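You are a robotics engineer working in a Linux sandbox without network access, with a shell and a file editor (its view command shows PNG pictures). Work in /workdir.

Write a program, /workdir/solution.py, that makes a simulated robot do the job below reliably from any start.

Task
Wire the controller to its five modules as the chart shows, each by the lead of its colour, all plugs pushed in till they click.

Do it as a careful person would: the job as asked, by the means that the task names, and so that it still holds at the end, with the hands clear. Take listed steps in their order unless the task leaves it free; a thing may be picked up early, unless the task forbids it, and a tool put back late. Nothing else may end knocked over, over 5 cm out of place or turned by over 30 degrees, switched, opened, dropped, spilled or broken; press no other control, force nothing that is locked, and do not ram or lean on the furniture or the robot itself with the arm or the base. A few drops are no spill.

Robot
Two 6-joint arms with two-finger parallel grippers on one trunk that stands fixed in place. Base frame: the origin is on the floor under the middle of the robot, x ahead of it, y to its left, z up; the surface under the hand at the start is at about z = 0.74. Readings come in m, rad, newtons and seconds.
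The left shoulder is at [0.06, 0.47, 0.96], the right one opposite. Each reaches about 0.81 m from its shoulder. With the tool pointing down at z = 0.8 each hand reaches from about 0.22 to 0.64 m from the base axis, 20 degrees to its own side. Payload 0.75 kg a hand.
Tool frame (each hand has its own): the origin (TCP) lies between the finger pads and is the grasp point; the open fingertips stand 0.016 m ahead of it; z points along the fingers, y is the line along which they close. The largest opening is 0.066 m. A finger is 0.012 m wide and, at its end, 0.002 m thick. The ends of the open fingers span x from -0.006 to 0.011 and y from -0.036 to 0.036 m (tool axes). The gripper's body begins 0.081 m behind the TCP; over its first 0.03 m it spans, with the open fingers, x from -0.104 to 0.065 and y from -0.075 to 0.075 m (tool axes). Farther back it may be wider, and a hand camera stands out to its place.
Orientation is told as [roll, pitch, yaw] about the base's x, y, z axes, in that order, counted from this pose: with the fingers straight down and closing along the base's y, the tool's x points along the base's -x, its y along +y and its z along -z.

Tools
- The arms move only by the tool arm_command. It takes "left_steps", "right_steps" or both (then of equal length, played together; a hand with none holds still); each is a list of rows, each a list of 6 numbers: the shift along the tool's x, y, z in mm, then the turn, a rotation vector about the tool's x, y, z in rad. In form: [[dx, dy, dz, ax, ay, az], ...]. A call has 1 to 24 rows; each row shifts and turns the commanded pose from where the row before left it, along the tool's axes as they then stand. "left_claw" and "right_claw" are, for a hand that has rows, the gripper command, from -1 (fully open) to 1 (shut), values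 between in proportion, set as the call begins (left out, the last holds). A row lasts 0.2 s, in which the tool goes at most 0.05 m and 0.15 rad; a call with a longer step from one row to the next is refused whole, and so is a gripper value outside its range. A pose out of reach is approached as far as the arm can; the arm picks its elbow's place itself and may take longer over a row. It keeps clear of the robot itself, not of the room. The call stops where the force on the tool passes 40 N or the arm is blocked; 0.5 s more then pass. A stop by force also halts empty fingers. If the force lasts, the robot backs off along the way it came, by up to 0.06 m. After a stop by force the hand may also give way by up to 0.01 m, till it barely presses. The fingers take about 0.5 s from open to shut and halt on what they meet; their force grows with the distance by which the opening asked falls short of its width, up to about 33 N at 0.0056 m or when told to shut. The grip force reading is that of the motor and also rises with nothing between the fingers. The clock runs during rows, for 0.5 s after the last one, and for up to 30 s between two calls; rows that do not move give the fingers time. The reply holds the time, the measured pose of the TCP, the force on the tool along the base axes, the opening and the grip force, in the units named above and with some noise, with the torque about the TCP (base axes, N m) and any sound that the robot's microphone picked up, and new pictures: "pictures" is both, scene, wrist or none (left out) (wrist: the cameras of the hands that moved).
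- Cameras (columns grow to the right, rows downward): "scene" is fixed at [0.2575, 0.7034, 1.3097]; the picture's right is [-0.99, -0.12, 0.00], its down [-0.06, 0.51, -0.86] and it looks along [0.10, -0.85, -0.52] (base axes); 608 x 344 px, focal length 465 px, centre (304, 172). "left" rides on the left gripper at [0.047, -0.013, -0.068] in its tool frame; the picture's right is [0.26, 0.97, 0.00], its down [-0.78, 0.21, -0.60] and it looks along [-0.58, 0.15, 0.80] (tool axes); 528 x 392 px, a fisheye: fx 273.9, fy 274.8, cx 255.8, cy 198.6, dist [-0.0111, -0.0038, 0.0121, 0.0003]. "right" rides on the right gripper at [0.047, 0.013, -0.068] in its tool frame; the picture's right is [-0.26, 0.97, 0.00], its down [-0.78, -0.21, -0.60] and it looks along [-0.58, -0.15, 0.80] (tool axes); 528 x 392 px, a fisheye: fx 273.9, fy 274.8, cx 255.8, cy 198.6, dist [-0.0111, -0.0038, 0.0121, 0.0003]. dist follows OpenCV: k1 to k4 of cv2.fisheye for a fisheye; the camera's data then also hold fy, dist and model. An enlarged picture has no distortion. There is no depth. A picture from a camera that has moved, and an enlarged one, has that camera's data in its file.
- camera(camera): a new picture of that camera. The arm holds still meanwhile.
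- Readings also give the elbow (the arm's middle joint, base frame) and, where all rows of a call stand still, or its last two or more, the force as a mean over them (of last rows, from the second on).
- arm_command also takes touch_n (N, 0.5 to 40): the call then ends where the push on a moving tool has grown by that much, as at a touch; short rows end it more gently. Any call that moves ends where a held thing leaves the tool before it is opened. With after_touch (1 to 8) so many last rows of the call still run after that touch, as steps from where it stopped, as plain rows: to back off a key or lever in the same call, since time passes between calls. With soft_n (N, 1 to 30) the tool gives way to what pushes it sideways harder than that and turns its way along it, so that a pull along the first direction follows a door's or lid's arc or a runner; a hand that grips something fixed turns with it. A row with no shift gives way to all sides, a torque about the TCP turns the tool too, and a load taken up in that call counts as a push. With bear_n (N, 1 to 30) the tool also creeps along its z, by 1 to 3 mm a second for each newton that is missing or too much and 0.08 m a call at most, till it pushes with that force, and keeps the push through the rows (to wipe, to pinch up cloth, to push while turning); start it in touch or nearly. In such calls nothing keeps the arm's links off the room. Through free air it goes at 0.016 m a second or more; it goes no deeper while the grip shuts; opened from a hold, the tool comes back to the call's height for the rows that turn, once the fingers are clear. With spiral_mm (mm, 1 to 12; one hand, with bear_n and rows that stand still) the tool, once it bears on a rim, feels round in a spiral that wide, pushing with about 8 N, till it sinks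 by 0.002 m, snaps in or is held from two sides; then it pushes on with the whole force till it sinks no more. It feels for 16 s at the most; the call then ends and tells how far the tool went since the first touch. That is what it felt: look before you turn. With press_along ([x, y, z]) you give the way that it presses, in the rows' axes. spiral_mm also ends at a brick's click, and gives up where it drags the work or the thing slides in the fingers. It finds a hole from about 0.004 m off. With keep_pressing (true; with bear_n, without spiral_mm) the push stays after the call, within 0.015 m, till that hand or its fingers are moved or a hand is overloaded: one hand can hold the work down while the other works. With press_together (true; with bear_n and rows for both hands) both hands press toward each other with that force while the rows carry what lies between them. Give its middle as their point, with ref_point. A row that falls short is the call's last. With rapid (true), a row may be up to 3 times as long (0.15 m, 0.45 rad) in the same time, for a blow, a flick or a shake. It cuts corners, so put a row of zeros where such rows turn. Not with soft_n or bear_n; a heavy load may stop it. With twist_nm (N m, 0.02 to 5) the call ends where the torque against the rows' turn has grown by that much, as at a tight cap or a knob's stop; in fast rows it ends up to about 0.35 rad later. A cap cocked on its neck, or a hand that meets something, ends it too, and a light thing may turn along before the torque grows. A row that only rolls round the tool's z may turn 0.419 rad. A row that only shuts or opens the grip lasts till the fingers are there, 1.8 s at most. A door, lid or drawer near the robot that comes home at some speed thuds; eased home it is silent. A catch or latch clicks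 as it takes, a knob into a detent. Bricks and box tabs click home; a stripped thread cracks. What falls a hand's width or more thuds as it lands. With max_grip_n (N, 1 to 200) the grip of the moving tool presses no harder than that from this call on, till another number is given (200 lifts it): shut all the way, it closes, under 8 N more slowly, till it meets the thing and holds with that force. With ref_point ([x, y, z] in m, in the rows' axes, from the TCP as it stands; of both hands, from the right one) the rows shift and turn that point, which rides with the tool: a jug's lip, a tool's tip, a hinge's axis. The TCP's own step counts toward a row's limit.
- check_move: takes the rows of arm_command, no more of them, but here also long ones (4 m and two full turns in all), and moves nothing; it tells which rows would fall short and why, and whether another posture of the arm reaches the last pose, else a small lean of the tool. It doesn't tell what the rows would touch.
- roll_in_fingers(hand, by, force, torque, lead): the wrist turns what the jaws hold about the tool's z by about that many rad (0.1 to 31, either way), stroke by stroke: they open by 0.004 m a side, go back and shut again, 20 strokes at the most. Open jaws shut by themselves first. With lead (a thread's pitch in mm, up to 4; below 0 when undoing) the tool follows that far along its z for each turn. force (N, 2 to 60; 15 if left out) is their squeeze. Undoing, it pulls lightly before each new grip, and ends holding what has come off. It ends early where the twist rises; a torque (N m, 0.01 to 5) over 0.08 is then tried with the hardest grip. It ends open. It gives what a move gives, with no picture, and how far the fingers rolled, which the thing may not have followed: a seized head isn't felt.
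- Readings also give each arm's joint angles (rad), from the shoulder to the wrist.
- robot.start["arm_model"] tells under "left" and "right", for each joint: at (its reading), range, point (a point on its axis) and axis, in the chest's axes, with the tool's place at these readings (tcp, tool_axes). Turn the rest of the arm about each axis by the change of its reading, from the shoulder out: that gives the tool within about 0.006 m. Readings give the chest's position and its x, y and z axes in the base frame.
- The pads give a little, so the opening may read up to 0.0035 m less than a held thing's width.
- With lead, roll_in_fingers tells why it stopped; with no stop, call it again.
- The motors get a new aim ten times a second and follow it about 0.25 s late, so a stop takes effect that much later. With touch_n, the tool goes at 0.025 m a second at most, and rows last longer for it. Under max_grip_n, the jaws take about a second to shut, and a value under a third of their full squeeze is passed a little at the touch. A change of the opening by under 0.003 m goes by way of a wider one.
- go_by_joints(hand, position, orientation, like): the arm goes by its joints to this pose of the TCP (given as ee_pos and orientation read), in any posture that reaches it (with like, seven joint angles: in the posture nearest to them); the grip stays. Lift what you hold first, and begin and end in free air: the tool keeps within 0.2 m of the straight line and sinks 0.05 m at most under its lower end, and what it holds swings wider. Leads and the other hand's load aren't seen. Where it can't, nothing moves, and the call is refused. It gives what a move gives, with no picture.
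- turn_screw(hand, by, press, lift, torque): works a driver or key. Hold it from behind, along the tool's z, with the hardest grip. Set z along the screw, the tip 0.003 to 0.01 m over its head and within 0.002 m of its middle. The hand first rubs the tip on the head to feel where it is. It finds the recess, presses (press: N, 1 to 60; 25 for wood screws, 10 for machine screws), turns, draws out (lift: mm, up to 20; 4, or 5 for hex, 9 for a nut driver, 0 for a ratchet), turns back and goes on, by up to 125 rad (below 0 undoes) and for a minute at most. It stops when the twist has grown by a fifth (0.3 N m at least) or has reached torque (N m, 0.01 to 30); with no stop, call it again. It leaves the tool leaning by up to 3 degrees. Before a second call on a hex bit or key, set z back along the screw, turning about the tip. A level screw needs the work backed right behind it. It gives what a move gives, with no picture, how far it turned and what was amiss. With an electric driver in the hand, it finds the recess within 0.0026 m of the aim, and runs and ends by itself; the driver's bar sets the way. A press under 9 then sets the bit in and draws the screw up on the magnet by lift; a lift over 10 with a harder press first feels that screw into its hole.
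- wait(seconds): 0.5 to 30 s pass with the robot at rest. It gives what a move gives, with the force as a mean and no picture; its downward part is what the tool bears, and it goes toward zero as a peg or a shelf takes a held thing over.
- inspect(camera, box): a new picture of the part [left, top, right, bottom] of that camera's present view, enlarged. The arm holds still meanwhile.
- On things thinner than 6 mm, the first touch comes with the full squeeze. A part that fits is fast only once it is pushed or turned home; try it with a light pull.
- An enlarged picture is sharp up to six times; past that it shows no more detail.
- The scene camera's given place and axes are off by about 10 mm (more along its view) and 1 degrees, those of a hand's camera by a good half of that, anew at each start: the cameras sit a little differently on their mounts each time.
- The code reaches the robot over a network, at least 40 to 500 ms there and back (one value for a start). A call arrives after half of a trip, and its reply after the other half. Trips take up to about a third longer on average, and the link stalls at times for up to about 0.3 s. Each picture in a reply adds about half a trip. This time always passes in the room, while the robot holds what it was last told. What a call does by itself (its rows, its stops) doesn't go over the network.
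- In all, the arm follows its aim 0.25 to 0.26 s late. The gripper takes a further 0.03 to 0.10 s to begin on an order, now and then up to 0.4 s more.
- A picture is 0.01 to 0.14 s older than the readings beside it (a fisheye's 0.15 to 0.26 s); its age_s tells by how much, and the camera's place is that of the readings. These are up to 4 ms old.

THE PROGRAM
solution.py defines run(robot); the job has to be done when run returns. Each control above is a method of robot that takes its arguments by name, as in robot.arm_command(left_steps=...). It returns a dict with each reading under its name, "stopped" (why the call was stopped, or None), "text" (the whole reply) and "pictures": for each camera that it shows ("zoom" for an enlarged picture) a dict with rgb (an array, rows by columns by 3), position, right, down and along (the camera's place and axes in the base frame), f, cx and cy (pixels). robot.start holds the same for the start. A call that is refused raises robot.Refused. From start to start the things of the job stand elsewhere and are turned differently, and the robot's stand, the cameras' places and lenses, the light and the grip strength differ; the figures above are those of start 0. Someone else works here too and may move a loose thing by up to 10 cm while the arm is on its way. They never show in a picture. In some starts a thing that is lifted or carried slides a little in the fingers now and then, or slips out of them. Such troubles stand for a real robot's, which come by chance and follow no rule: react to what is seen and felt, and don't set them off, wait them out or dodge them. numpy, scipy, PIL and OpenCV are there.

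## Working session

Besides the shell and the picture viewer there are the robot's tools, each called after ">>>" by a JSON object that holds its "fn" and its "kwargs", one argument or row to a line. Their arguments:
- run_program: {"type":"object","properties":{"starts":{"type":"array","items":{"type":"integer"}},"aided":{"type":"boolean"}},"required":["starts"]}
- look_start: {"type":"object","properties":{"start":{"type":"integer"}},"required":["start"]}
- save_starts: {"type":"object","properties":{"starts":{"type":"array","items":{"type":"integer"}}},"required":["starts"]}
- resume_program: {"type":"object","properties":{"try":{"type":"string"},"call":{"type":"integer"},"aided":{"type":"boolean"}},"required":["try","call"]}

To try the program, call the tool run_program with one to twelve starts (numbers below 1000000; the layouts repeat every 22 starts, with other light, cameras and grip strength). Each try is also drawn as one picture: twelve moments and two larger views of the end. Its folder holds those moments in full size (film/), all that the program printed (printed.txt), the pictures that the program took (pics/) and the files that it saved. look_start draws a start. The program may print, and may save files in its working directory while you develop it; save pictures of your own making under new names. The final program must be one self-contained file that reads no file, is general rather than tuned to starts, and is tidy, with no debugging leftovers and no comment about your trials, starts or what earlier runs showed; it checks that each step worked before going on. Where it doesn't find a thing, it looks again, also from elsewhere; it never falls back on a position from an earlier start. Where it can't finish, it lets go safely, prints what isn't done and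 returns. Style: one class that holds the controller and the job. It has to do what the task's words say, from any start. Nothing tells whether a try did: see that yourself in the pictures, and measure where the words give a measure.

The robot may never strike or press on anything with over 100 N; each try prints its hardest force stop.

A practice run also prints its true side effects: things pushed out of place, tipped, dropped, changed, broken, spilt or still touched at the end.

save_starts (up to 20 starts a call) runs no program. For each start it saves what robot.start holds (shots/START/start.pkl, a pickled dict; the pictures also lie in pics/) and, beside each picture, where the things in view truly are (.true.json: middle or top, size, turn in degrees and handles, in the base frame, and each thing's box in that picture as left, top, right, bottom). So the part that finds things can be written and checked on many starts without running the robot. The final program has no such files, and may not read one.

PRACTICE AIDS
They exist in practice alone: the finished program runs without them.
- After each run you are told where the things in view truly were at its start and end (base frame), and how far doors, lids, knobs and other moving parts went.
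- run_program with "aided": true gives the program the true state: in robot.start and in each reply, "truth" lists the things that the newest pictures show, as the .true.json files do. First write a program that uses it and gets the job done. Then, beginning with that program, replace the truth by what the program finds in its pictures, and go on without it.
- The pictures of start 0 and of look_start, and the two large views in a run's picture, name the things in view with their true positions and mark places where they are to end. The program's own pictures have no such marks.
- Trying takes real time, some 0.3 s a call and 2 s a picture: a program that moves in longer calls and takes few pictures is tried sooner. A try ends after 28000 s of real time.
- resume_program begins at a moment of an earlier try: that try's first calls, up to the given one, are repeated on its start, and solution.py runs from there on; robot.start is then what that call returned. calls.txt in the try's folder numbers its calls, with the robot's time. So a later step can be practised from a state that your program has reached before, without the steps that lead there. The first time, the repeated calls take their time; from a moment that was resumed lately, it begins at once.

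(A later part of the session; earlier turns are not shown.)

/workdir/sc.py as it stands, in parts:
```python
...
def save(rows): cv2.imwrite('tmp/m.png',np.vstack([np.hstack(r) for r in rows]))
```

```bash
cd /workdir && wc solution.py && sed -n 1,400p solution.py
```

```text
 1371  9081 70466 solution.py
"""Wires the controller to its five modules, one lead after the other.

Everything is measured with the wrist cameras, in the bench frame: its origin is
on the bench below socket OUT 1, x points into the modules' faces, y left, z up.
A plug's frame has its origin at the plug's middle and x toward the pin.
"""
import contextlib
import itertools
from collections import Counter, defaultdict
from types import SimpleNamespace as Record

import cv2
import numpy as np
from numpy.linalg import inv, norm
from scipy.linalg import block_diag
from scipy.spatial import ConvexHull
from scipy.spatial.transform import Rotation

MM = 0.001
X, Y, Z = np.eye(3)

# The wiring chart: each lead's right and left socket.
CHART = {"green": ("IN 2", "BUTTON"), "white": ("IN 1", "SENSOR"), "black": ("VALVE", "OUT 3"),
         "red": ("MOTOR", "OUT 2"), "yellow": ("LAMP", "OUT 1")}
# Shapes of the parts. Sockets are given by their y in mm.
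SOCKETS = {"BUTTON": 214.5, "SENSOR": 150, "IN 1": 80, "IN 2": 40, "OUT 1": 0,
           "OUT 2": -40, "OUT 3": -80, "VALVE": -148, "LAMP": -210, "MOTOR": -272}
SOCKET_HEIGHT = 40 * MM
PLUG_RADIUS = 7.5 * MM
PIN_TIP = 25 * MM * X
PIN_LENGTH = 10 * MM
PLUG_LINE = np.outer(np.linspace(-25, 25, 6), X * MM)
# How each lead's colour differs from the bench, and the direction of plain brightness (red, green, blue).
PAINT = {"green": (0.55, 1.15, 0.35), "white": (2.0, 1.6, 1.35), "black": (-1, -1, -1),
         "yellow": (2.1, 1.3, 0.25), "red": (1.9, 0.4, 0.3)}
GREY = np.ones(3) / 3

# The arms: joints in use, their stiffness (N m per rad), and the spread of their
# errors (six joint offsets, the tool's offset, the base's place in the bench frame).
JOINTS = [0, 1, 3, 4, 5, 6]
STIFFNESS = np.array([45, 260, 230, 80, 40, 10])
EASY_POSTURE = np.array([0.8, 0.5, 1.6, 0, 1.0, 0.8])
ERROR_GUESS = np.r_[np.zeros(9), -0.52, -0.05, -0.74]
ERROR_SPREAD = np.r_[0.015, 0.012, 0.014, 0.045, 0.03, 0.04, [0.003] * 3, 0.04, 0.2, 0.005]
AIM_SCATTER = np.repeat([0.7 * MM, 0.003], 3)
FULL_OPENING = 0.066
FINGERS_DOWN = np.diag([-1.0, 1.0, -1.0])
# The x in the base frame up to which the robot keeps its hands off its own stand.
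STAND = 0.183

# Moves: a row that stands still, and the lengths of rows.
STILL = [0] * 6
FAST, STEADY, SLOW = 45 * MM, 20 * MM, 4 * MM
CARRY_HEIGHT, HANGING_HEIGHT = 0.09, 0.51
# The hand's way down with a hanging lead: how far back, which part of the way aside, how high.
DESCENT = ((0, 0, HANGING_HEIGHT), (0, 0, 0.41), (0.1, 0, 0.37), (0.2, 0, 0.29), (0.26, 0.1, 0.2), (0.18, 0.7, 0.14))
HOVER, STANDOFF = 0.038, 4 * MM
# The steps of a push: the force in N, and how many mm the pin has to be in before that force is used.
PUSHES = ((3, -4), (6, -2), (9, -1), (13, 1), (16, 2.5), (19, 3), (22, 3.5), (25, 4), (28, 4))
HOME_FORCE = 11
MOST_STEPS, PRESS_TRIES = 100, 3
# Grips: the fingers' opening, their places along a plug, and their tilts in degrees from best to worst.
GRIP_OPENING = 0.025
BODY, CONE = -3.5 * MM, -23 * MM
TILTS = (20, 28, 16, 36, 8, 45, 0, -15, -30)

# The y of the places from which the bench is surveyed.
STATIONS = (0.19, 0.04, -0.11, -0.26)
# How far a plug may be from where it is expected (shifts and turns about its own axes).
LYING = (4 * MM, 4 * MM, 3 * MM, 1e-4, 0.02, 0.1)
PROPPED = (4 * MM, 4 * MM, 3 * MM, 1e-4, 0.1, 0.1)
IN_SOCKET = (4 * MM, 1 * MM, 1 * MM, 1e-4, 0.02, 0.02)
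IN_HAND = (4 * MM, 1 * MM, 3 * MM, 1e-4, 0.08, 0.015)
# How steeply its cable may prop a plug up, nose down (rad).
PITCHES = (0, -0.3, 0.3, 0.55, 0.8, 1.05)
# The parts of a wrist picture that are enlarged: below the hovering fingers, and between them.
HOVER_BOX = [135, 15, 385, 265]
GRIP_BOX = [150, 55, 390, 295]
# Cells of the top view of the bench.
CELL = 2 * MM
CELLS = np.stack(np.meshgrid(np.arange(-0.33, -0.004, CELL), np.arange(-0.36, 0.3, CELL), [0],
                             indexing="ij"), -1)[:, :, 0]
# Places and headings in which a plug may be laid down.
SPOT_GRID = np.stack(np.meshgrid(np.arange(-0.24, -0.06, 0.01), np.arange(-0.3, 0.255, 0.01),
                                 np.radians(np.arange(-90, 91, 15))), -1).reshape(-1, 3)
SPOTS, SPOT_YAWS = SPOT_GRID * [1, 1, 0], SPOT_GRID[:, 2]
SPOT_AXES = np.outer(np.cos(SPOT_YAWS), X) + np.outer(np.sin(SPOT_YAWS), Y)


# ---------------------------------------------------------------- geometry

def unit(v):
    return v / (norm(v, axis=-1, keepdims=True) + 1e-12)


def ramp(v, low, high):
    return np.clip((v - low) / (high - low), 0, 1)


def turn(vector):
    return cv2.Rodrigues(np.asarray(vector, float))[0]


def turn_of(rotation):
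    return Rotation.from_matrix(rotation).as_rotvec()


def pose(rotation, place):
    result = np.eye(4)
    result[:3, :3], result[:3, 3] = rotation, place
    return result


def apply(frame, points):
    return points @ frame[:3, :3].T + frame[:3, 3]


def shifted(frame, by):
    return pose(frame[:3, :3], frame[:3, 3] + by)


def nudged(frame, x):
    """The frame shifted by x[:3] and turned by x[3:], along its own axes."""
    return frame @ pose(turn(x[3:]), x[:3])


def above(frame, height):
    return shifted(frame, height * frame[:3, 2])


def swung(frame, x):
    """The frame shifted by x[:3] and turned about its origin by x[3:], along the outer axes."""
    return pose(turn(x[3:]) @ frame[:3, :3], frame[:3, 3] + x[:3])


def gap(frame, goal):
    """The x for which swung(frame, x) is the goal."""
    return np.r_[goal[:3, 3] - frame[:3, 3], turn_of(goal[:3, :3] @ frame[:3, :3].T)]


def tilted(degrees):
    """The tool's axes with the fingers tilted forward from straight down."""
    return turn(-np.radians(degrees) * Y) @ FINGERS_DOWN


def lying(x, y, yaw):
    return pose(turn(yaw * Z), [x, y, PLUG_RADIUS])


def levelled(frame):
    return pose(turn(np.arctan2(frame[1, 0], frame[0, 0]) * Z), frame[:3, 3])


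def upright(frame):
    """The frame rolled about its x till its y is level."""
    left = unit(np.cross(Z, frame[:3, 0]))
    return pose(np.c_[frame[:3, 0], left, np.cross(frame[:3, 0], left)], frame[:3, 3])


def socket_place(name):
    return np.array([0, SOCKETS[name] * MM, SOCKET_HEIGHT])


def at_socket(name, standoff, roll=0.0):
    """A plug in line with a socket, the tip of its pin that far from the face."""
    return pose(turn(roll * X), socket_place(name) - PIN_TIP - standoff * X)


def cover(colour, frame):
    """How much this lead, once it is in, is in the way of a loose plug: it may lie round it or arch over it."""
    right, left = (SOCKETS[name] * MM for name in CHART[colour])
    x, y, _ = apply(frame, PLUG_LINE).T
    aside, behind = abs(y - (left + right) / 2), -x - 0.215 + 0.22 * (left - right)
    beyond = aside - (left - right) / 2
    outside = np.max([beyond, behind, 0.77 * (aside - 0.02) + 0.64 * behind], 0)
    below_arch = np.mean(ramp(abs(beyond), 0.03, 0.01) * ramp(x, -0.14, -0.08))
    return np.any(outside < 0.012 + 0.014 * ramp(x, -0.07, -0.04)) + 2 * below_arch


def grip_frame(tilt, along=BODY):
    """The plug in the tool's frame, with the fingertips at that place along it and a little below its axis."""
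    return inv(pose(tilted(tilt), np.array([along, 0, -3.8 * MM]) - tilted(tilt) @ [3 * MM, 0, 16 * MM]))


def hand_corners(tool):
    """Corners of the open hand: twenty of the fingers, then those of the body and the camera."""
    w = GRIP_OPENING / 2 / MM
    half = np.array([(-2, w, 16), (8, w + 2, 16), (-13, w + 3, -14), (-4, w + 15, -14), (14, w + 15, -14),
                     (-19, w + 5, -32), (-10, w + 25, -32), (-26, w + 6, -50), (-15, w + 38, -50),
                     (20, w + 38, -50), (-30, 75, -81), (30, 75, -81), (-104, 25, -81), (70, 35, -60)])
    return apply(tool, np.stack([half, half * [1, -1, 1]], 1).reshape(-1, 3) * MM)


def hand_is_clear(tool, sockets):
    """Whether the open hand keeps off the bench, the modules, the chart and the plugs in these sockets."""
    corners = hand_corners(tool)
    x, y, z = corners.T
    modules = (abs(y + 0.03) < 0.285) & ((x > -0.003) & (z < 0.09) | (x > 0.01) & (z < 0.108) | (x > 0.072))
    if np.any(modules) or z[20:].min() < 5 * MM:
        return False
    sides = ConvexHull(corners[:20]).equations
    plugs = np.reshape([socket_place(name) - out * MM * X for name in sockets for out in (5, 15, 25)], (-1, 3))
    return np.all((plugs @ sides[:, :3].T + sides[:, 3]).max(1) > PLUG_RADIUS + 2 * MM)


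# ---------------------------------------------------------------- kinematics

def make_arm(name, model, chest):
    return Record(name=name, side=1 if name == "left" else -1, at=np.array(model["at"])[JOINTS],
                  limits=np.array(model["range"])[JOINTS], points=np.array(model["point"])[JOINTS] + chest,
                  axes=unit(np.array(model["axis"])[JOINTS]),
                  tool=pose(Rotation.from_matrix(np.array(model["tool_axes"]).T).as_matrix(), model["tcp"] + chest),
                  errors=ERROR_GUESS.copy(), sightings=[], mount=nominal_mount(name), balance=np.ones(3),
                  lag=np.zeros(12), lag_covariance=np.eye(12) * 1e-6, sense=np.zeros(6),
                  opening=FULL_OPENING, resting=False, plug=None, held=None)


def forward(arm, q, errors=np.zeros(12)):
    """The tool's pose and Jacobian: as read in the base frame or, with the arm's errors, in the bench frame."""
    frame, points, axes = pose(np.eye(3), errors[9:]), [], []
    for point, axis, angle in zip(arm.points, arm.axes, q + errors[:6] - arm.at):
        points.append(apply(frame, point))
        axes.append(frame[:3, :3] @ axis)
        rotation = turn(axis * angle)
        frame = frame @ pose(rotation, point - rotation @ point)
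    frame = frame @ arm.tool @ pose(np.eye(3), errors[6:9])
    return frame, np.vstack([np.cross(axes, frame[:3, 3] - points).T, np.transpose(axes)])


def inverse(arm, goal, q, errors=np.zeros(12)):
    """The joint angles near q that come closest to the goal, and what is left of the way."""
    for _ in range(40):
        frame, jacobian = forward(arm, q, errors)
        miss = gap(frame, goal)
        if norm(miss) < 2e-5:
            break
        step = jacobian.T @ np.linalg.solve(jacobian @ jacobian.T + 1e-4 * np.eye(6), miss)
        q = q + step * min(1, 0.4 / abs(step).max())
    return q, norm(miss)


def posture(arm, goal, bend=0.65):
    """Joint angles for a tool pose in the bench frame; None near a limit or with elbow or wrist too straight."""
    q, miss = inverse(arm, goal, EASY_POSTURE, arm.errors)
    q[5] = (q[5] + np.pi) % (2 * np.pi) - np.pi
    within = np.all((q > arm.limits[:, 0] + 0.06) & (q < arm.limits[:, 1] - 0.06))
    return q if miss < 1e-3 and within and q[2] > bend and q[4] > 0.2 else None


def aloft(arm, place):
    """A tool pose at a high place, with the fingers turned and tilted outward as far as needed; or None."""
    outward = np.arctan2(*(place - arm.points[0] - arm.errors[9:])[1::-1])
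    least = int(20 + 80 * max(place[2] - 0.1, 0))
    poses = (pose(turn(part * outward * Z) @ tilted(tilt), place)
             for part in (0.3, 0.6, 1) for tilt in range(least, least + 35, 8))
    return next((tool for tool in poses if posture(arm, tool, 0.4) is not None), None)


def across(arm, y):
    """How far this y lies beyond the robot's middle, on the other arm's side."""
    return arm.side * (arm.errors[10] - y)


def under_hand(arm, landing):
    """The place on the bench over which the hand has to be for the hanging plug to come down on the landing."""
    outward = np.arctan2(*(landing[:3, 3] - arm.points[0] - arm.errors[9:])[1::-1])
    return landing[:3, 3] * [1, 1, 0] + 0.065 * turn(0.3 * outward * Z)[:, 0]


def overreach(arm, centres, axes, grip):
    """Roughly how far beyond the arm's reach plugs with these centres and axes lie."""
    return norm((centres - 0.2 * grip[2, 0] * axes - arm.points[0] - arm.errors[9:])[:, :2], axis=1) - 0.57


def friction(arm, q):
    """How far each joint sags, and how far its command must lead beyond that for it to turn (rad)."""
    reach = norm((forward(arm, q)[0][:3, 3] - arm.points[0])[:2])
    return (np.array([0, -41.5 * reach, -8.5, -2, 0, 0]) / 1000 + arm.lag[:6],
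            np.array([5.0, 23 * reach, 12.5 * reach, 2, 1.3, 3.7]) / 1000 + arm.lag[6:])


def refine_friction(arm):
    """One Kalman step on sag and friction, after a free move."""
    sense, (sag, band) = arm.sense, friction(arm, arm.q)
    scatter = np.linalg.pinv(forward(arm, arm.q)[1], 0.005) * AIM_SCATTER
    noise = scatter @ scatter.T + np.diag(0.25 * band) ** 2
    covariance = arm.lag_covariance + block_diag(0.1 * noise, np.diag(0.015 * band) ** 2)
    effect = np.c_[np.eye(6), np.diag(sense)]
    gain = covariance @ effect.T @ inv(effect @ covariance @ effect.T + noise + np.diag(band * (sense == 0)) ** 2)
    arm.lag = 0.985 * arm.lag + gain @ np.clip(arm.aim - arm.q - sag - sense * band, -0.015, 0.015)
    arm.lag_covariance = covariance - gain @ effect @ covariance


def rows_between(arm, start, end, pace=FAST):
    """Rows no longer than pace for a straight way between two postures, turning as the joints do."""
    first, last = forward(arm, start)[0], forward(arm, end)[0]
    for count in itertools.count(int(norm(gap(first, last)[:3]) / pace) + 1):
        frames = [pose(forward(arm, start + (end - start) * k)[0][:3, :3], first[:3, 3] * (1 - k) + last[:3, 3] * k)
                  for k in np.linspace(0, 1, count + 1)]
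        steps = [inv(a) @ b for a, b in zip(frames, frames[1:])]
        rows = np.array([np.r_[step[:3, 3] / MM, turn_of(step[:3, :3])] for step in steps])
        if norm(rows[:, 3:], axis=1).max() < min(0.14, 15 * pace):
            return rows.tolist()


def estimate_errors(arm):
    """The arm's errors that best explain where its camera was seen to be."""
    errors = arm.errors.copy()
    for _ in range(3):
        normal, right = np.diag(ERROR_SPREAD ** -2.0), (ERROR_GUESS - errors) / ERROR_SPREAD ** 2
        for q, camera, covariance in arm.sightings:
            tool, jacobian = forward(arm, q, errors)
            jacobian[:3] += np.cross(jacobian[3:].T, tool[:3, :3] @ arm.mount[:3, 3]).T
            jacobian = np.c_[jacobian, np.r_[np.c_[tool[:3, :3], np.eye(3)], np.zeros((3, 6))]]
            weighted = jacobian.T @ inv(covariance + np.diag([1 * MM] * 3 + [0.007] * 3) ** 2)
            normal, right = normal + weighted @ jacobian, right + weighted @ gap(tool @ arm.mount, camera)
        errors += np.linalg.solve(normal, right)
    return errors


# ---------------------------------------------------------------- pictures

def nominal_mount(name):
    side = 1 if name == "left" else -1
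    along, right = unit(np.array([-0.577, 0.153 * side, 0.802])), np.array([0.256 * side, 0.967, 0])
    right = unit(right - along * (right @ along))
    return pose(np.c_[right, np.cross(along, right), along], [0.0476, -0.0127 * side, -0.0678])


def project(view, points):
    """Pixels of points in the camera's frame."""
    x, y, z = np.moveaxis(points, -1, 0)
    if view.dist is None:
        scale = 1 / np.maximum(z, 1e-3)
    else:
        radius = np.hypot(x, y) + 1e-9
        angle = np.arctan2(radius, z)
        scale = angle * np.polyval([*view.dist[::-1], 1], angle ** 2) / radius
    return np.stack([view.cx + view.f * x * scale, view.cy + view.fy * y * scale], -1)


def pixel_rays(view):
    height, width = view.rgb.shape[:2]
    u, v = np.meshgrid((np.arange(width) - view.cx) / view.f, (np.arange(height) - view.cy) / view.fy)
    if view.dist is None:
        return unit(np.dstack([u, v, np.ones_like(u)]))
    radius, angles = np.hypot(u, v) + 1e-9, np.linspace(0, 1.5, 200)
    angle = np.interp(radius, angles * np.polyval([*view.dist[::-1], 1], angles ** 2), angles)
    return np.dstack([u / radius * np.sin(angle), v / radius * np.sin(angle), np.cos(angle)])


def sample(image, pixels):
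    flat = pixels.reshape(-1, 2).astype(np.float32)
    padded = np.vstack([flat, np.zeros((-len(flat) % 1024, 2), np.float32)]).reshape(-1, 1024, 2)
    values = cv2.remap(image, padded, None, cv2.INTER_LINEAR, borderMode=cv2.BORDER_REPLICATE)
    return values.reshape(-1, *image.shape[2:])[:len(flat)].reshape(*pixels.shape[:-1], *image.shape[2:])


def visible(view, pixels, margin=2):
    size = np.array(view.rgb.shape[1::-1]) - 1
    return np.all((pixels > margin) & (pixels < size - margin), -1) & (sample(view.hidden, pixels) == 0)


def read_map(view, name, points, unseen):
    """The share of one colour class where points of the bench frame appear."""
    pixels = project(view, apply(inv(view.camera), points))
    return np.where(visible(view, pixels), sample(view.maps[name], pixels), unseen)


def edge_line(start, end, count, outward):
    """Edge samples (given in mm): each a point, a second one along the edge and a third one outward."""
    start, end = np.array(start, float), np.array(end, float)
    points = start + np.outer((np.arange(count) + 0.5) / count, end - start)
    return np.stack([points, points + 0.2 * unit(end - start), points + 0.2 * unit(np.array(outward))], 1) * MM


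def find_edges(view, samples, colours, reach):
    """Looks across each sample for the nearest strong drop of its colour: found, visible, where, normal."""
    pixels = project(view, samples)
    centre, along = pixels[:, 0], unit(pixels[:, 1] - pixels[:, 0])
    normal = np.c_[along[:, 1], -along[:, 0]]
    normal *= np.sign(((pixels[:, 2] - centre) * normal).sum(1))[:, None]
    offsets, blur = np.arange(-reach - 1, reach + 2.0), max(1.0, reach / 8)
    strip = sample(cv2.GaussianBlur(view.rgb, (0, 0), blur), centre[:, None] + offsets[:, None] * normal[:, None])
    value = (strip * colours[:, None]).sum(2)
    drop = (value[:, :-2] - value[:, 2:]) / (strip.mean((1, 2))[:, None] + 20) * blur
    peak = (drop[:, 1:-1] >= drop[:, :-2]) & (drop[:, 1:-1] >= drop[:, 2:])
    best = np.argmax(peak * drop[:, 1:-1] * np.exp(-(offsets[2:-2] / reach) ** 2), 1)
    before, top, after = (drop[np.arange(len(best)), best + k] for k in range(3))
    offset = offsets[best + 2] + 0.5 * (before - after) / np.minimum(before - 2 * top + after, -1e-6)
    seen = visible(view, centre, reach / 2 + 2) & (samples[:, 0, 2] > 0)
    return seen & (top >= np.maximum(before, after)) & (top > 0.03), seen, centre + normal * offset[:, None], normal


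def fit_edges(models, spread, reaches, sigma=1.0):
    """Fits six pose numbers, zero at first and of the given spread, to edges in pictures.

    Each model is (view, function from the numbers to edge samples in the camera's frame, edge colours).
    """
    x = np.zeros(6)
```

```bash
cd /workdir && python3 -c "
from PIL import Image
import os,re
d='runs/032_start834276/pics/'
fs=sorted([f for f in os.listdir(d) if f.endswith('.png')],key=lambda f:int(f.split('_')[0]))[-16:]
print(fs)
W=400
im=Image.new('RGB',(W*4,W*4*3//4))
for i,f in enumerate(fs):
    a=Image.open(d+f).convert('RGB'); a.thumbnail((W,W*3//4)); im.paste(a,((i%4)*W,(i//4)*W*3//4))
im.save('/tmp/m.png')
"
sed -n 400,900p solution.py
```

```text
['735_left.png', '736_zoom.png', '738_left.png', '739_zoom.png', '741_left.png', '742_zoom.png', '746_zoom.png', '757_zoom.png', '769_zoom.png', '780_zoom.png', '792_zoom.png', '803_zoom.png', '816_zoom.png', '828_zoom.png', '843_zoom.png', '853_zoom.png']
    x = np.zeros(6)
    for reach in reaches:
        edges = [find_edges(view, outline(x), colours, max(3, int(reach))) for view, outline, colours in models]
        found, seen, where, normal = (np.concatenate(part) for part in zip(*edges))

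        def misses(y):
            pixels = np.concatenate([project(view, outline(y)[:, 0]) for view, outline, _ in models])
            return np.where(found, ((pixels - where) * normal).sum(1), 1e3)

        miss, step = misses(x), np.zeros(6)
        jacobian = np.stack([(misses(x + d) - miss) / 0.01 for d in np.diag(spread * 0.01)], 1)
        for scale in np.geomspace(max(reach, sigma), max(sigma, reach / 5), 6):
            weighted = jacobian.T / (2 * scale * (1 + ((miss + jacobian @ step) / scale) ** 2)) ** 2
            information = weighted @ jacobian + np.eye(6)
            step = -np.linalg.solve(information, weighted @ miss + x / spread)
        x = x + step * spread
    on_edge = abs(miss + jacobian @ step) < 1.5 * sigma
    return Record(x=x, covariance=inv(information) * np.outer(spread, spread), on_edge=on_edge,
                  hits=on_edge.sum(), share=on_edge.sum() / max(1, seen.sum()))


# ---------------------------------------------------------------- the fingers

def finger_lines(opening, side):
    """A finger's tip edge, front edge and outer rear edge in the tool's frame (mm)."""
    w = opening / 2 / MM
    lines = [((3.5, w - 0.08, 16.09), (-2.15, w - 0.17, 15.91), 8, (0, 0, 1)),
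             ((-2.15, w - 0.17, 15.91), (-13.06, w + 2.88, -14), 14, (-1, 0, 0)),
             ((7.4, w + 2.2, 16), (13.57, w + 14.99, -14), 14, (1, 0.3, 0.5))]
    flip = np.array([1, side, 1])
    return [(start * flip, end * flip, count, outward * flip) for start, end, count, outward in lines]


def fit_mount(views, mount):
    """Where the camera sits on the hand, from the fingers' outlines."""
    def model(view):
        edges = np.concatenate([edge_line(*line) for side in (-1, 1) for line in finger_lines(view.opening, side)])
        return view, lambda x: apply(inv(nudged(mount, x)), edges), np.tile(-GREY, (len(edges), 1))

    fit = fit_edges([model(view) for view in views], np.repeat([6 * MM, 0.007], 3), (40, 30, 20, 12, 6, 4))
    fit.mount = nudged(mount, fit.x)
    return fit


def search_mount(views, mount):
    """The best fit of the camera's place from first guesses around the given one, the nearest first."""
    fits = []
    for offset in sorted(itertools.product((0, -8, 8, -16, 16), repeat=3), key=norm):
        fits.append(fit_mount(views, shifted(mount, np.array(offset) * MM)))
        if fits[-1].share > 0.85:
            break
    return max(fits, key=lambda fit: fit.hits)


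def finger_mask(view, mount):
    """The pixels that show a finger or lie outside the lens's circle."""
    hidden = view.rays[..., 2] < np.cos(1.07)
    flat = view.rays[..., :2] / np.maximum(view.rays[..., 2:], 0.1)
    for side in (-1, 1):
        _, front, rear = finger_lines(view.opening, side)
        inner = rear[0] - side * 2 * Y, rear[1] - side * 11.7 * Y
        corners = apply(inv(mount), np.array([front[:2], rear[:2], inner]) * MM)
        tips, roots = np.moveaxis(corners[..., :2] / corners[..., 2:], 1, 0)
        sides = ConvexHull(np.vstack([tips, tips + 12 * (roots - tips)])).equations
        hidden |= np.all(flat @ sides[:, :2].T + sides[:, 2] < 0.007, -1)
    return hidden.astype(np.uint8)


# ---------------------------------------------------------------- the modules

def is_port(name):
    return name.startswith(("IN", "OUT"))


def face_edges():
    """Edge samples of the holes, the controller's panels and the feet, with their colours and names."""
    parts, angles = [], (np.arange(12) + 0.5) * np.pi / 6
    radial = np.c_[0 * angles, np.cos(angles), np.sin(angles)]
    for name, y in SOCKETS.items():
        rim = socket_place(name) / MM + 3.2 * radial
        parts.append((np.stack([rim, rim + 0.2 * np.cross(X, radial), rim + 0.2 * radial], 1) * MM, -GREY, name))
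        if is_port(name):
            for side, z in ((-1, 21.9), (1, 78.1)):
                border = y + side * 18.5
                parts.append((edge_line((0, border, 21.9), (0, border, 78.1), 7, side * Y), GREY, "panel"))
                parts.append((edge_line((0, y - 18.5, z), (0, y + 18.5, z), 6, side * Z), GREY, "panel"))
            parts.append((edge_line((0, y - 20, -0.2), (0, y + 20, -0.2), 5, -Z), -GREY, "foot"))
        else:
            parts.append((edge_line((0, y - 22, 1.4), (0, y + 22, 1.4), 8, -Z), (1, 0, -0.4), "foot"))
    samples, colours, names = zip(*parts)
    counts = [len(part) for part in samples]
    return np.concatenate(samples), np.repeat(colours, counts, 0), np.repeat(names, counts)


def fit_faces(view, camera, spread, reaches, socket=""):
    """The camera's pose in the bench frame, from the edges on the modules' faces; a named hole counts thrice."""
    edges = face_edges()
    samples, colours, names = (np.repeat(part, np.where(edges[2] == socket, 3, 1), 0) for part in edges)
    model = view, lambda x: apply(inv(swung(camera, x)), samples), colours
    fit = fit_edges([model], np.repeat(spread, 3), np.array(reaches) * view.f / 274)
    fit.camera, fit.hole_hits = swung(camera, fit.x), np.sum(names[fit.on_edge] == socket) / 3
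    return fit


def find_hole(view, name):
    """How far from its expected place on the face a socket's hole appears; None if it is not seen."""
    steps = np.arange(-17, 17.1, 0.5) * MM
    spots = steps[None, :, None] * Y + steps[:, None, None] * Z
    pixels = project(view, apply(inv(view.camera), socket_place(name) + spots))
    seen = visible(view, pixels).astype(np.float32)
    light = np.log(sample(cv2.GaussianBlur(view.rgb, (0, 0), 1.5), pixels).mean(2) + 6)
    radius, parts = norm(spots[22:-22, 22:-22], axis=2) / MM, []
    for area in (radius < 2.7, (radius > 3.8) & (radius < 5.5)):
        share, total, square = (cv2.filter2D(seen * light ** k, -1, area / area.sum()) for k in range(3))
        mean = total / (share + 1e-3)
        parts.append((share, mean, np.sqrt(np.maximum(square / (share + 1e-3) - mean ** 2, 0))))
    (inner, dark, spotted), (outer, bright, uneven) = parts
    score = (bright - dark - spotted - uneven) * ramp(np.minimum(inner, outer), 0.3, 0.6)
    score *= norm(spots, axis=2) < 11 * MM
    return spots[np.unravel_index(np.argmax(score), score.shape)] if score.max() > 0.35 else None


def tones(rgb):
    """Brightness, warmth and greenness; light and colour cast only add to them."""
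    red, green, blue = np.moveaxis(np.log(rgb + 6.0), -1, 0)
    return np.stack([(red + green + blue) / 3, red - blue, green - (red + blue) / 2], -1)


def search_faces(view, span):
    """Finds the row of modules by its colours, up to span to either side of where it is expected."""
    y, z = (grid.ravel() for grid in np.meshgrid(np.arange(-298, 243, 6.0), np.arange(-18, 76, 6.0)))
    paint = np.where(z[:, None] < 2, (90, 120, 150), (35, 40, 50))
    for name, middle in SOCKETS.items():
        if is_port(name):
            paint[(abs(y - middle) < 20.1) & (z > 22)] = (100, 150, 115) if name[0] == "I" else (160, 130, 100)
        else:
            paint[(abs(y - middle) < 28) & (z > 2)] = (140, 143, 145)
    points, stress = np.c_[0 * y, y, z] * MM, (0.4, 1, 2)
    image = (tones(cv2.GaussianBlur(view.rgb, (0, 0), view.f / 140)) * stress).astype(np.float32)
    slides, guesses = np.arange(-span, span, 0.006), []
    for pitch, roll in itertools.product(np.radians(np.arange(-8, 8.1, 1.6)), np.radians(np.arange(-7.5, 7.6, 3))):
        camera = swung(view.camera, np.array([0, 0, 0, roll, pitch, 0]))
        seen = apply(inv(camera), points - slides[:, None, None] * Y)
        pixels = project(view, seen)
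        weight = (visible(view, pixels) / (norm(seen, axis=-1) + 0.1) ** 2 + 1e-9)[..., None]
        a, b = ((v - (v * weight).sum(1, keepdims=True) / weight.sum(1, keepdims=True)) * np.sqrt(weight)
                for v in (sample(image, pixels), tones(paint) * stress))
        match = (a * b).sum((1, 2)) / (norm(a, axis=(1, 2)) * norm(b, axis=(1, 2)) + 1e-9)
        match *= np.minimum(1, (weight > 1e-6).sum((1, 2)) / 250)
        guesses += [(score, slide, camera) for score, slide in zip(match, slides)]
    fits = []
    while guesses and len(fits) < 4:
        _, slide, camera = max(guesses, key=lambda guess: guess[0])
        guesses = [guess for guess in guesses if abs(guess[1] - slide) > 0.013]
        fit = Record(camera=shifted(camera, slide * Y))
        for reaches in ((12, 12, 10, 8, 6), (10, 8, 6, 4), (6, 4, 3)):
            fit = fit_faces(view, fit.camera, (12 * MM, 0.05), reaches)
        fits.append(fit)
    return max(fits, key=lambda fit: fit.hits * fit.share ** 2)


# ---------------------------------------------------------------- the leads

def classify(view):
    """Gives the view a map for the bare bench and for each lead's colour, judged against the bench."""
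    rgb = cv2.GaussianBlur(view.rgb, (0, 0), max(0.7, view.f / 400))
    light, warm, green = np.moveaxis(tones(rgb), -1, 0)
    rays, eye = view.rays @ view.camera[:3, :3].T, view.camera[:3, 3]
    x, y, _ = np.moveaxis(eye + rays * eye[2] / np.maximum(-rays[..., 2:], 1e-3), -1, 0)
    shown = view.hidden == 0
    on_bench = shown & (abs(x + 0.163) < 0.158) & (abs(y + 0.04) < 0.32)
    if on_bench.sum() < 500:
        on_bench = shown
    bare = on_bench & (abs(warm - np.percentile(warm[on_bench], 25)) < 0.1)
    warm, green = warm - np.median(warm[bare]), green - np.median(green[bare])
    dull = ramp(abs(green), 0.2, 0.1)
    bench = ramp(abs(warm), 0.2, 0.1) * dull
    weight, size = cv2.erode(bench * on_bench, np.ones((3, 3))) + 1e-6 * on_bench, (int(view.f / 9) | 1,) * 2
    total, count = (cv2.blur(cv2.blur(v, size), size) for v in (light * weight, weight))
    light = light - total / (count + 1e-12)
    grey = ramp(warm, 0.08, 0.2) * ramp(warm, 0.8, 0.6) * dull
    very_dark = dull * ramp(warm, 0.7, 0.5) * ramp(light, -0.6, -0.9)
    maps = {"green": ramp(green, 0.15, 0.35) * ramp(warm, 0.7, 0.5),
            "yellow": ramp(warm, 0.6, 1.0) * ramp(green, 0, 0.15),
            "red": ramp(warm, 0.5, 0.8) * ramp(green, -0.1, -0.25),
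            "white": grey * ramp(light, 0, 0.25),
            "black": np.maximum(grey * ramp(light, -0.05, -0.35), very_dark),
            "bench": bench}
    view.maps = {name: image.astype(np.float32) for name, image in maps.items()}
    view.bench = np.median(rgb[bare], 0)


def plug_likeness(view, colour, centres, axes):
    """How well plugs with these centres and axes match the colour maps, 1 at best."""
    facing = view.camera[:3, 3] - centres
    facing = unit(facing - axes * (facing * axes).sum(-1, keepdims=True))
    frames = np.stack([axes, np.cross(axes, facing), facing], -2)

    def share(lengths, widths, radius=0, name=colour, unseen=0.3):
        spots = [(s, t, np.sqrt(max(radius ** 2 - t * t, 0))) for s in lengths for t in widths]
        values = read_map(view, name, centres[:, None] + np.array(spots) * MM @ frames, unseen)
        return values.reshape(-1, len(lengths), len(widths))

    body = share((-13, -9, -4, 0, 4), (-5, 0, 5), 7.5, unseen=0.1).mean((1, 2))
    cone = share((-18, -21, -24, -27), (0,), 2).mean((1, 2))
    cable = share((-31, -35, -39), (-3, 0, 3)).max(2).mean(1)
    collar = 1 - (share((9, 12), (-3, 0, 3), 7, "bench") + 0.5 * share((9, 12), (-3, 0, 3), 7)).mean((1, 2))
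    beside = share((-12, -8, -4, 0, 4), (-10.5, 10.5)).mean((1, 2))
    neck = share((-21, -24, -27), (-7, 7)).mean((1, 2))
    ahead = share((29, 33, 37), (-2, 2)).mean((1, 2))
    return (3 * body + cone + cable + collar - 1.5 * beside - neck - ahead) / 6


def colour_blobs(view, colour):
    """Places a plug's radius above the bench where this colour is thicker than a cable."""
    points, eye, peaks = CELLS + PLUG_RADIUS * Z, view.camera[:3, 3], []
    near = norm(points - eye, axis=-1) < 2 * eye[2]
    blobs = cv2.GaussianBlur(read_map(view, colour, points, 0) * near, (0, 0), 4.5 * MM / CELL)
    blobs *= cv2.GaussianBlur(read_map(view, "bench", points, 0.5), (0, 0), 20 * MM / CELL) > 0.2
    while blobs.max() > 0.5 and len(peaks) < 24:
        peaks.append(points[np.unravel_index(np.argmax(blobs), blobs.shape)])
        blobs[norm(points - peaks[-1], axis=-1) < 13 * MM] = 0
    return peaks


def find_plugs(view, colour, pitches):
    """The plugs of one colour that rest on the bench in this view, scored by their colours and their outline."""
    steps, eye, plugs = np.arange(-4.5, 4.6, 1.5) * MM, view.camera[:3, 3], []
    dx, dy, yaw = (grid.ravel() for grid in np.meshgrid(steps, steps, np.radians(np.arange(-180, 180, 10))))
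    for peak, pitch in itertools.product(colour_blobs(view, colour), pitches):
        sin, cos = np.sin(pitch), np.cos(pitch)
        axes = np.c_[np.cos(yaw), np.sin(yaw), 0 * yaw] * cos - sin * Z
        height = max(PLUG_RADIUS * cos + 15 * MM * abs(sin), PIN_TIP[0] * sin + 2 * MM) + 5 * MM * sin
        centres = eye + (peak - eye) * (eye[2] - height) / (eye[2] - peak[2]) + np.c_[dx, dy, 0 * dx] + 5 * MM * axes
        likeness = plug_likeness(view, colour, centres, axes)
        best = np.argmax(likeness)
        if likeness[best] > 0.55:
            fits = [fit_resting(view, pose(turn(yaw[best] * Z) @ turn(pitch * Y), centres[best]), colour)]
            fits += [fit_resting(view, fits[0].frame, colour)] if pitch else []
            fit = max(fits, key=lambda fit: fit.hits)
            score = (likeness[best] + fit.hits / 50) / 2 - 0.03 * (pitch != 0)
            plugs.append(Record(colour=colour, frame=fit.frame, score=score, loose=True))
    return distinct([plug for plug in plugs if plug.score > 0.5 and plug.frame[0, 3] < -0.006])


def distinct(plugs):
    """The plugs from best to worst, less those that overlap a better one."""
    kept, body = [], np.outer([-20, -10, 0, 10], X * MM)
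    for plug in sorted(plugs, key=lambda plug: -plug.score):
        if all(norm(apply(plug.frame, body)[:, None] - apply(other.frame, body), axis=-1).min() > 10 * MM
               for other in kept):
            kept.append(plug)
    return kept


def plug_outline(plug):
    """Edge samples of a plug posed in the camera's frame, and their kinds: body, band, nose."""
    centre, axis = plug[:3, 3], plug[:3, 0]
    facing = axis * (centre @ axis) - centre
    distance, facing = max(norm(facing) / MM, 8), unit(facing)

    def spots(s, radius, angle):
        ring = np.outer(np.cos(angle), facing) + np.outer(np.sin(angle), np.cross(axis, facing))
        return centre + (np.outer(s, axis) + np.reshape(radius, (-1, 1)) * ring) * MM

    parts, body, cone = [], ((-12, 5), (7.3, 7.3), 9), ((-18, -24), (4, 3.1), 4)
    for side, (ends, radii, count) in itertools.product((-1, 1), (body, cone)):
        s, radius = np.linspace(*ends, count), np.linspace(*radii, count)
        angle, slope = side * np.arccos(radius / distance), np.diff(radii) / np.diff(ends)
        parts.append((spots(s, radius, angle), spots(s + 0.2, radius + 0.2 * slope, angle),
                      spots(s, radius + 0.2, angle), [0] * count))
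    flanks = np.outer([-1, 1], np.linspace(0, 0.45, 4)) + [[-0.45], [0.45]]
    for s, radius, angle, kind in ((6.1, 7.1, np.linspace(-1.1, 1.1, 11), 1), (14.5, 6.8, flanks.ravel(), 2),
                                   (-14.8, 6.9, np.pi + (flanks + [[-0.5], [0.5]]).ravel(), 0)):
        parts.append((spots(s, radius, angle), spots(s, radius, angle + 0.02),
                      spots(s + 0.2 * np.sign(s), radius, angle), [kind] * len(angle)))
    *points, kinds = (np.concatenate(part) for part in zip(*parts))
    return np.stack(points, 1), kinds


def fit_plug(view, frame, colour, spread):
    """Refines a plug's pose by its outline."""
    paint, seen = np.array(PAINT[colour], float), inv(view.camera) @ frame
    body = unit(paint if colour == "black" else paint - paint.mean())
    colours = np.array([body, unit(GREY) if colour == "white" else body, unit(X - Z)]) / view.balance
    model = view, lambda x: plug_outline(nudged(seen, x))[0], colours[plug_outline(seen)[1]]
    scale = view.f * MM / norm(seen[:3, 3])
    fit = fit_edges([model], np.array(spread), scale * np.array([6, 4.5, 3.5, 2.5, 1.5, 1]), max(1, 0.3 * scale))
    fit.frame = nudged(frame, fit.x)
    return fit


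def fit_resting(view, frame, colour):
    """Refines the pose of a plug that no hand holds."""
    fit = fit_plug(view, frame, colour, PROPPED if abs(frame[2, 0]) > 0.1 else LYING)
    fit.frame = upright(fit.frame)
    return fit


def cable_over(view, frame):
    """Whether a part of a plug's body shows another colour than most of it."""
    s, angle = (grid.reshape(-1, 1) for grid in np.meshgrid(np.arange(-13, 4.1), np.linspace(-0.8, 0.8, 13)))
    centre, axis = (inv(view.camera) @ frame)[:3, [3, 0]].T
    facing = unit(axis * (centre @ axis) - centre)
    ring = np.cos(angle) * facing + np.sin(angle) * np.cross(axis, facing)
    pixels = project(view, centre + (s * axis + 7.3 * ring) * MM)
    pixels = pixels[sample(cv2.dilate(view.hidden, np.ones((13, 13))), pixels) == 0]
    if len(pixels) < 20:
        return False
    rgb = sample(cv2.GaussianBlur(view.rgb, (0, 0), 2), pixels) + 4
    usual = np.median(rgb, 0)
    hue, light = norm(unit(rgb) - unit(usual), axis=1), abs(np.log(rgb.sum(1) / usual.sum()))
    return np.mean((hue > 0.3) | (light > 1.3)) > 0.055 or np.mean(hue > 0.17) > 0.18


# ---------------------------------------------------------------- the job

class Wiring:
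    """Drives the arms and works through the chart. A step that fails raises RuntimeError."""

    def __init__(self, robot):
        self.robot, start = robot, robot.start
        self.arms = [make_arm(name, start["arm_model"][name], np.array(start["chest position"]))
                     for name in ("left", "right")]
        self.troubles = RuntimeError, np.linalg.LinAlgError, robot.Refused
        self.seated, self.loose, self.top_view = set(), [], {}
        self.heard, self.setbacks = Counter(), Counter()
        self.tried, self.landings = defaultdict(list), defaultdict(list)
        self.colour, self.in_doubt, self.to_press = None, False, []
        self.read(start)
        for arm in self.arms:
            arm.aim = arm.q

    # ---- moving

    def read(self, reply):
        for arm in self.arms:
            if f"{arm.name}_ee_pos" in reply:
                rotation = Rotation.from_euler("xyz", reply[f"{arm.name}_orientation"]).as_matrix() @ FINGERS_DOWN
                joints = np.array(reply[f"{arm.name}_joint angles"])[JOINTS]
                arm.q = inverse(arm, pose(rotation, reply[f"{arm.name}_ee_pos"]), joints)[0]
                arm.opening = reply[f"{arm.name}_opening"]
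        sounds = {sound: str(reply.get("heard")).count(sound) for sound in ("snap", "pop")}
        self.heard.update(sounds)
        self.in_doubt |= sounds["pop"] > 0
        return reply

    def command(self, arm, rows, opening=None):
        """Sends rows to an arm. A stop is a failure; a row that falls short ends the move where the arm has got to."""
        claw = {} if opening is None else {f"{arm.name}_claw": 1 - 2 * opening / FULL_OPENING}
        for first in range(0, len(rows), 24):
            reply = self.read(self.robot.arm_command(**{f"{arm.name}_steps": rows[first:first + 24]}, **claw))
            if reply["stopped"]:
                arm.aim = arm.q
                raise RuntimeError(reply["stopped"])
            if "out of reach" in reply["text"]:
                sag, band = friction(arm, arm.q)
                arm.aim = arm.q + sag + arm.sense * band
                return

    def glide(self, arm, goal, pace, least=0.0, opening=None, load=0.0):
        """One straight move of the tool; each joint that has to turn first takes up its friction."""
        target, miss = inverse(arm, goal, arm.q, arm.errors)
        if miss > 3 * MM or np.any(np.clip(target, *arm.limits.T) != target):
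            target = posture(arm, goal, bend=0.2)
        if target is None:
            raise RuntimeError("a pose is out of reach")
        levers = norm(forward(arm, arm.q)[1][:3], axis=0) + 0.03
        sense = np.sign(target - arm.q) * (abs(target - arm.q) * levers > least)
        sag, band = friction(arm, arm.q)
        start = arm.aim if np.any(load) else arm.q + sag + sense * band
        sag, band = friction(arm, target)
        end = np.where(sense, target, arm.q) + sag + sense * band + load
        rows = rows_between(arm, arm.aim, start) + rows_between(arm, start, end, pace) + [STILL]
        arm.aim, arm.sense = end, sense
        self.command(arm, rows, opening)

    def move(self, arm, goal, tolerance=0.0, opening=None):
        """Takes the tool to a pose in the bench frame; with a tolerance, slowly and till it is there."""
        pace = SLOW if tolerance else STEADY if arm.opening < 0.02 else FAST
        for _ in range(4 if tolerance else 1):
            self.glide(arm, goal, pace, 0.3 * tolerance, opening)
            if goal[2, 3] > 0.025:
                refine_friction(arm)
            left = gap(self.tool(arm), goal)
            if norm(left[:3]) < tolerance and norm(left[3:]) < 0.02:
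                return

    def bear(self, arm, goal, force):
        """A short move in which the soft joints also put this force on the held plug's pin, along the sockets."""
        wrench = np.r_[X, np.cross(goal[:3, :3] @ apply(arm.held, PIN_TIP), X)]
        yielding = forward(arm, arm.q)[1].T @ wrench / STIFFNESS * [0.6, 1, 1, 1, 1, 1]
        self.glide(arm, goal, SLOW, load=np.clip(force * yielding, -0.12, 0.12))

    def relax(self, arm):
        """Takes all push off the hand."""
        aim, arm.aim = arm.aim, arm.q + friction(arm, arm.q)[0]
        self.command(arm, rows_between(arm, aim, arm.aim, STEADY))

    def tool(self, arm):
        return forward(arm, arm.q, arm.errors)[0]

    def rise(self, arm):
        tool = self.tool(arm)
        if tool[2, 3] < CARRY_HEIGHT - 0.02:
            self.move(arm, shifted(tool, (CARRY_HEIGHT - tool[2, 3]) * Z))

    def rest(self, arm):
        """Parks the arm high at its own side, which also makes its commanded pose exactly known."""
        if not arm.resting:
            self.rise(arm)
            place = [0.3, 0.38 * arm.side, 1.05]
            aim = inverse(arm, pose(FINGERS_DOWN, place), EASY_POSTURE)[0]
            try:
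                self.read(self.robot.go_by_joints(hand=arm.name, position=place, orientation=[0, 0, 0],
                                                  like=np.insert(aim, 2, 0).tolist()))
                arm.aim = aim
            except self.robot.Refused:
                self.move(arm, pose(FINGERS_DOWN, arm.errors[9:] + place))
            arm.resting = True

    def travel(self, arm, goal, opening=None):
        """Up, across and down to the goal, with the other arm out of the way."""
        for other in self.arms:
            if other is not arm:
                self.rest(other)
        arm.resting = False
        self.rise(arm)
        if goal[2, 3] < CARRY_HEIGHT - 0.02:
            self.move(arm, shifted(goal, (CARRY_HEIGHT - goal[2, 3]) * Z), opening=opening)
        self.move(arm, goal, opening=opening)

    def set_fingers(self, arm, opening):
        self.command(arm, [STILL] * 4, opening)

    # ---- looking

    def look(self, arm, box=None):
        reply = self.robot.inspect(camera=arm.name, box=box) if box else self.robot.camera(camera=arm.name)
        picture = self.read(reply)["pictures"]["zoom" if box else arm.name]
        view = Record(rgb=picture["rgb"].astype(np.float32), f=picture["f"], fy=picture.get("fy", picture["f"]),
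                      cx=picture["cx"], cy=picture["cy"], dist=picture.get("dist"), opening=arm.opening,
                      balance=arm.balance, camera=self.tool(arm) @ arm.mount)
        view.rays = pixel_rays(view)
        view.hidden = finger_mask(view, arm.mount)
        return view

    def learn(self, arm, fit):
        """Improves the arm's model with a sighting of the modules, if that is a clear one."""
        unlikely = len(arm.sightings) > 3 and norm(gap(self.tool(arm) @ arm.mount, fit.camera)[:3]) > 10 * MM
        if fit.hits < 60 or fit.share < 0.7 or unlikely:
            return False
        arm.sightings = arm.sightings[-19:] + [(arm.q, fit.camera, fit.covariance)]
        arm.errors = estimate_errors(arm)
        return True

    def find_mount(self, arm):
        """Finds the camera's place on the hand from two pictures of the fingers."""
        for x, y in ((0.3, 0.12), (0.34, 0.04), (0.3, 0.2)):
            self.travel(arm, pose(FINGERS_DOWN, arm.errors[9:] + [x, y * arm.side, 0.92]), opening=FULL_OPENING)
            views = [self.look(arm, [110, 10, 430, 330])]
            self.set_fingers(arm, FULL_OPENING / 2)
            views.append(self.look(arm, [150, 50, 390, 290]))
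            for view in views:
                view.hidden[:] = 0
            fit = search_mount(views, arm.mount)
            if fit.share > 0.75:
                return fit.mount
        raise RuntimeError("the fingers do not show clearly")

    def calibrate(self, arm):
        """Finds the hand's place before the modules."""
        arm.mount = self.find_mount(arm)
        for x, y, z in ((0.33, 0.08, 0.88), (0.36, 0, 0.86), (0.3, 0.15, 0.9), (0.36, 0.12, 0.92)):
            place = arm.errors[9:] + [x, y + 0.03 * (arm.side - 1), z]
            self.travel(arm, pose(tilted(35), place), opening=FULL_OPENING)
            fit = search_faces(self.look(arm), 0.16)
            if fit.hits > 110 and fit.share > 0.8 and self.learn(arm, fit):
                return
        raise RuntimeError("the modules were not found")

    def sight(self, arm):
        """A picture whose camera pose is corrected by the modules in it, where they show clearly."""
        view = self.look(arm)
        fit = max((fit_faces(view, view.camera, (8 * MM, 0.03), reaches)
                   for reaches in ((12, 10, 8, 6, 4, 3), (6, 6, 4, 3))), key=lambda fit: fit.hits)
        if fit.share < 0.7:
            fit = search_faces(view, 0.02)
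        if self.learn(arm, fit):
            view.camera = fit.camera
        return view

    def nearer_arm(self, y):
        return self.arms[int(y < self.arms[0].errors[10])]

    def survey(self):
        """Looks along the whole bench for the loose plugs and for free room; from other places after a setback."""
        x, aside = ((-0.21, 0), (-0.24, 0.045), (-0.18, -0.045))[self.setbacks[self.colour] % 3]
        found, nearest = [], np.full(CELLS.shape[:2], np.inf)
        self.top_view = dict.fromkeys(["bench", *CHART], 0)
        for y in np.add(STATIONS[::-1] if self.arms[0].resting else STATIONS, aside):
```

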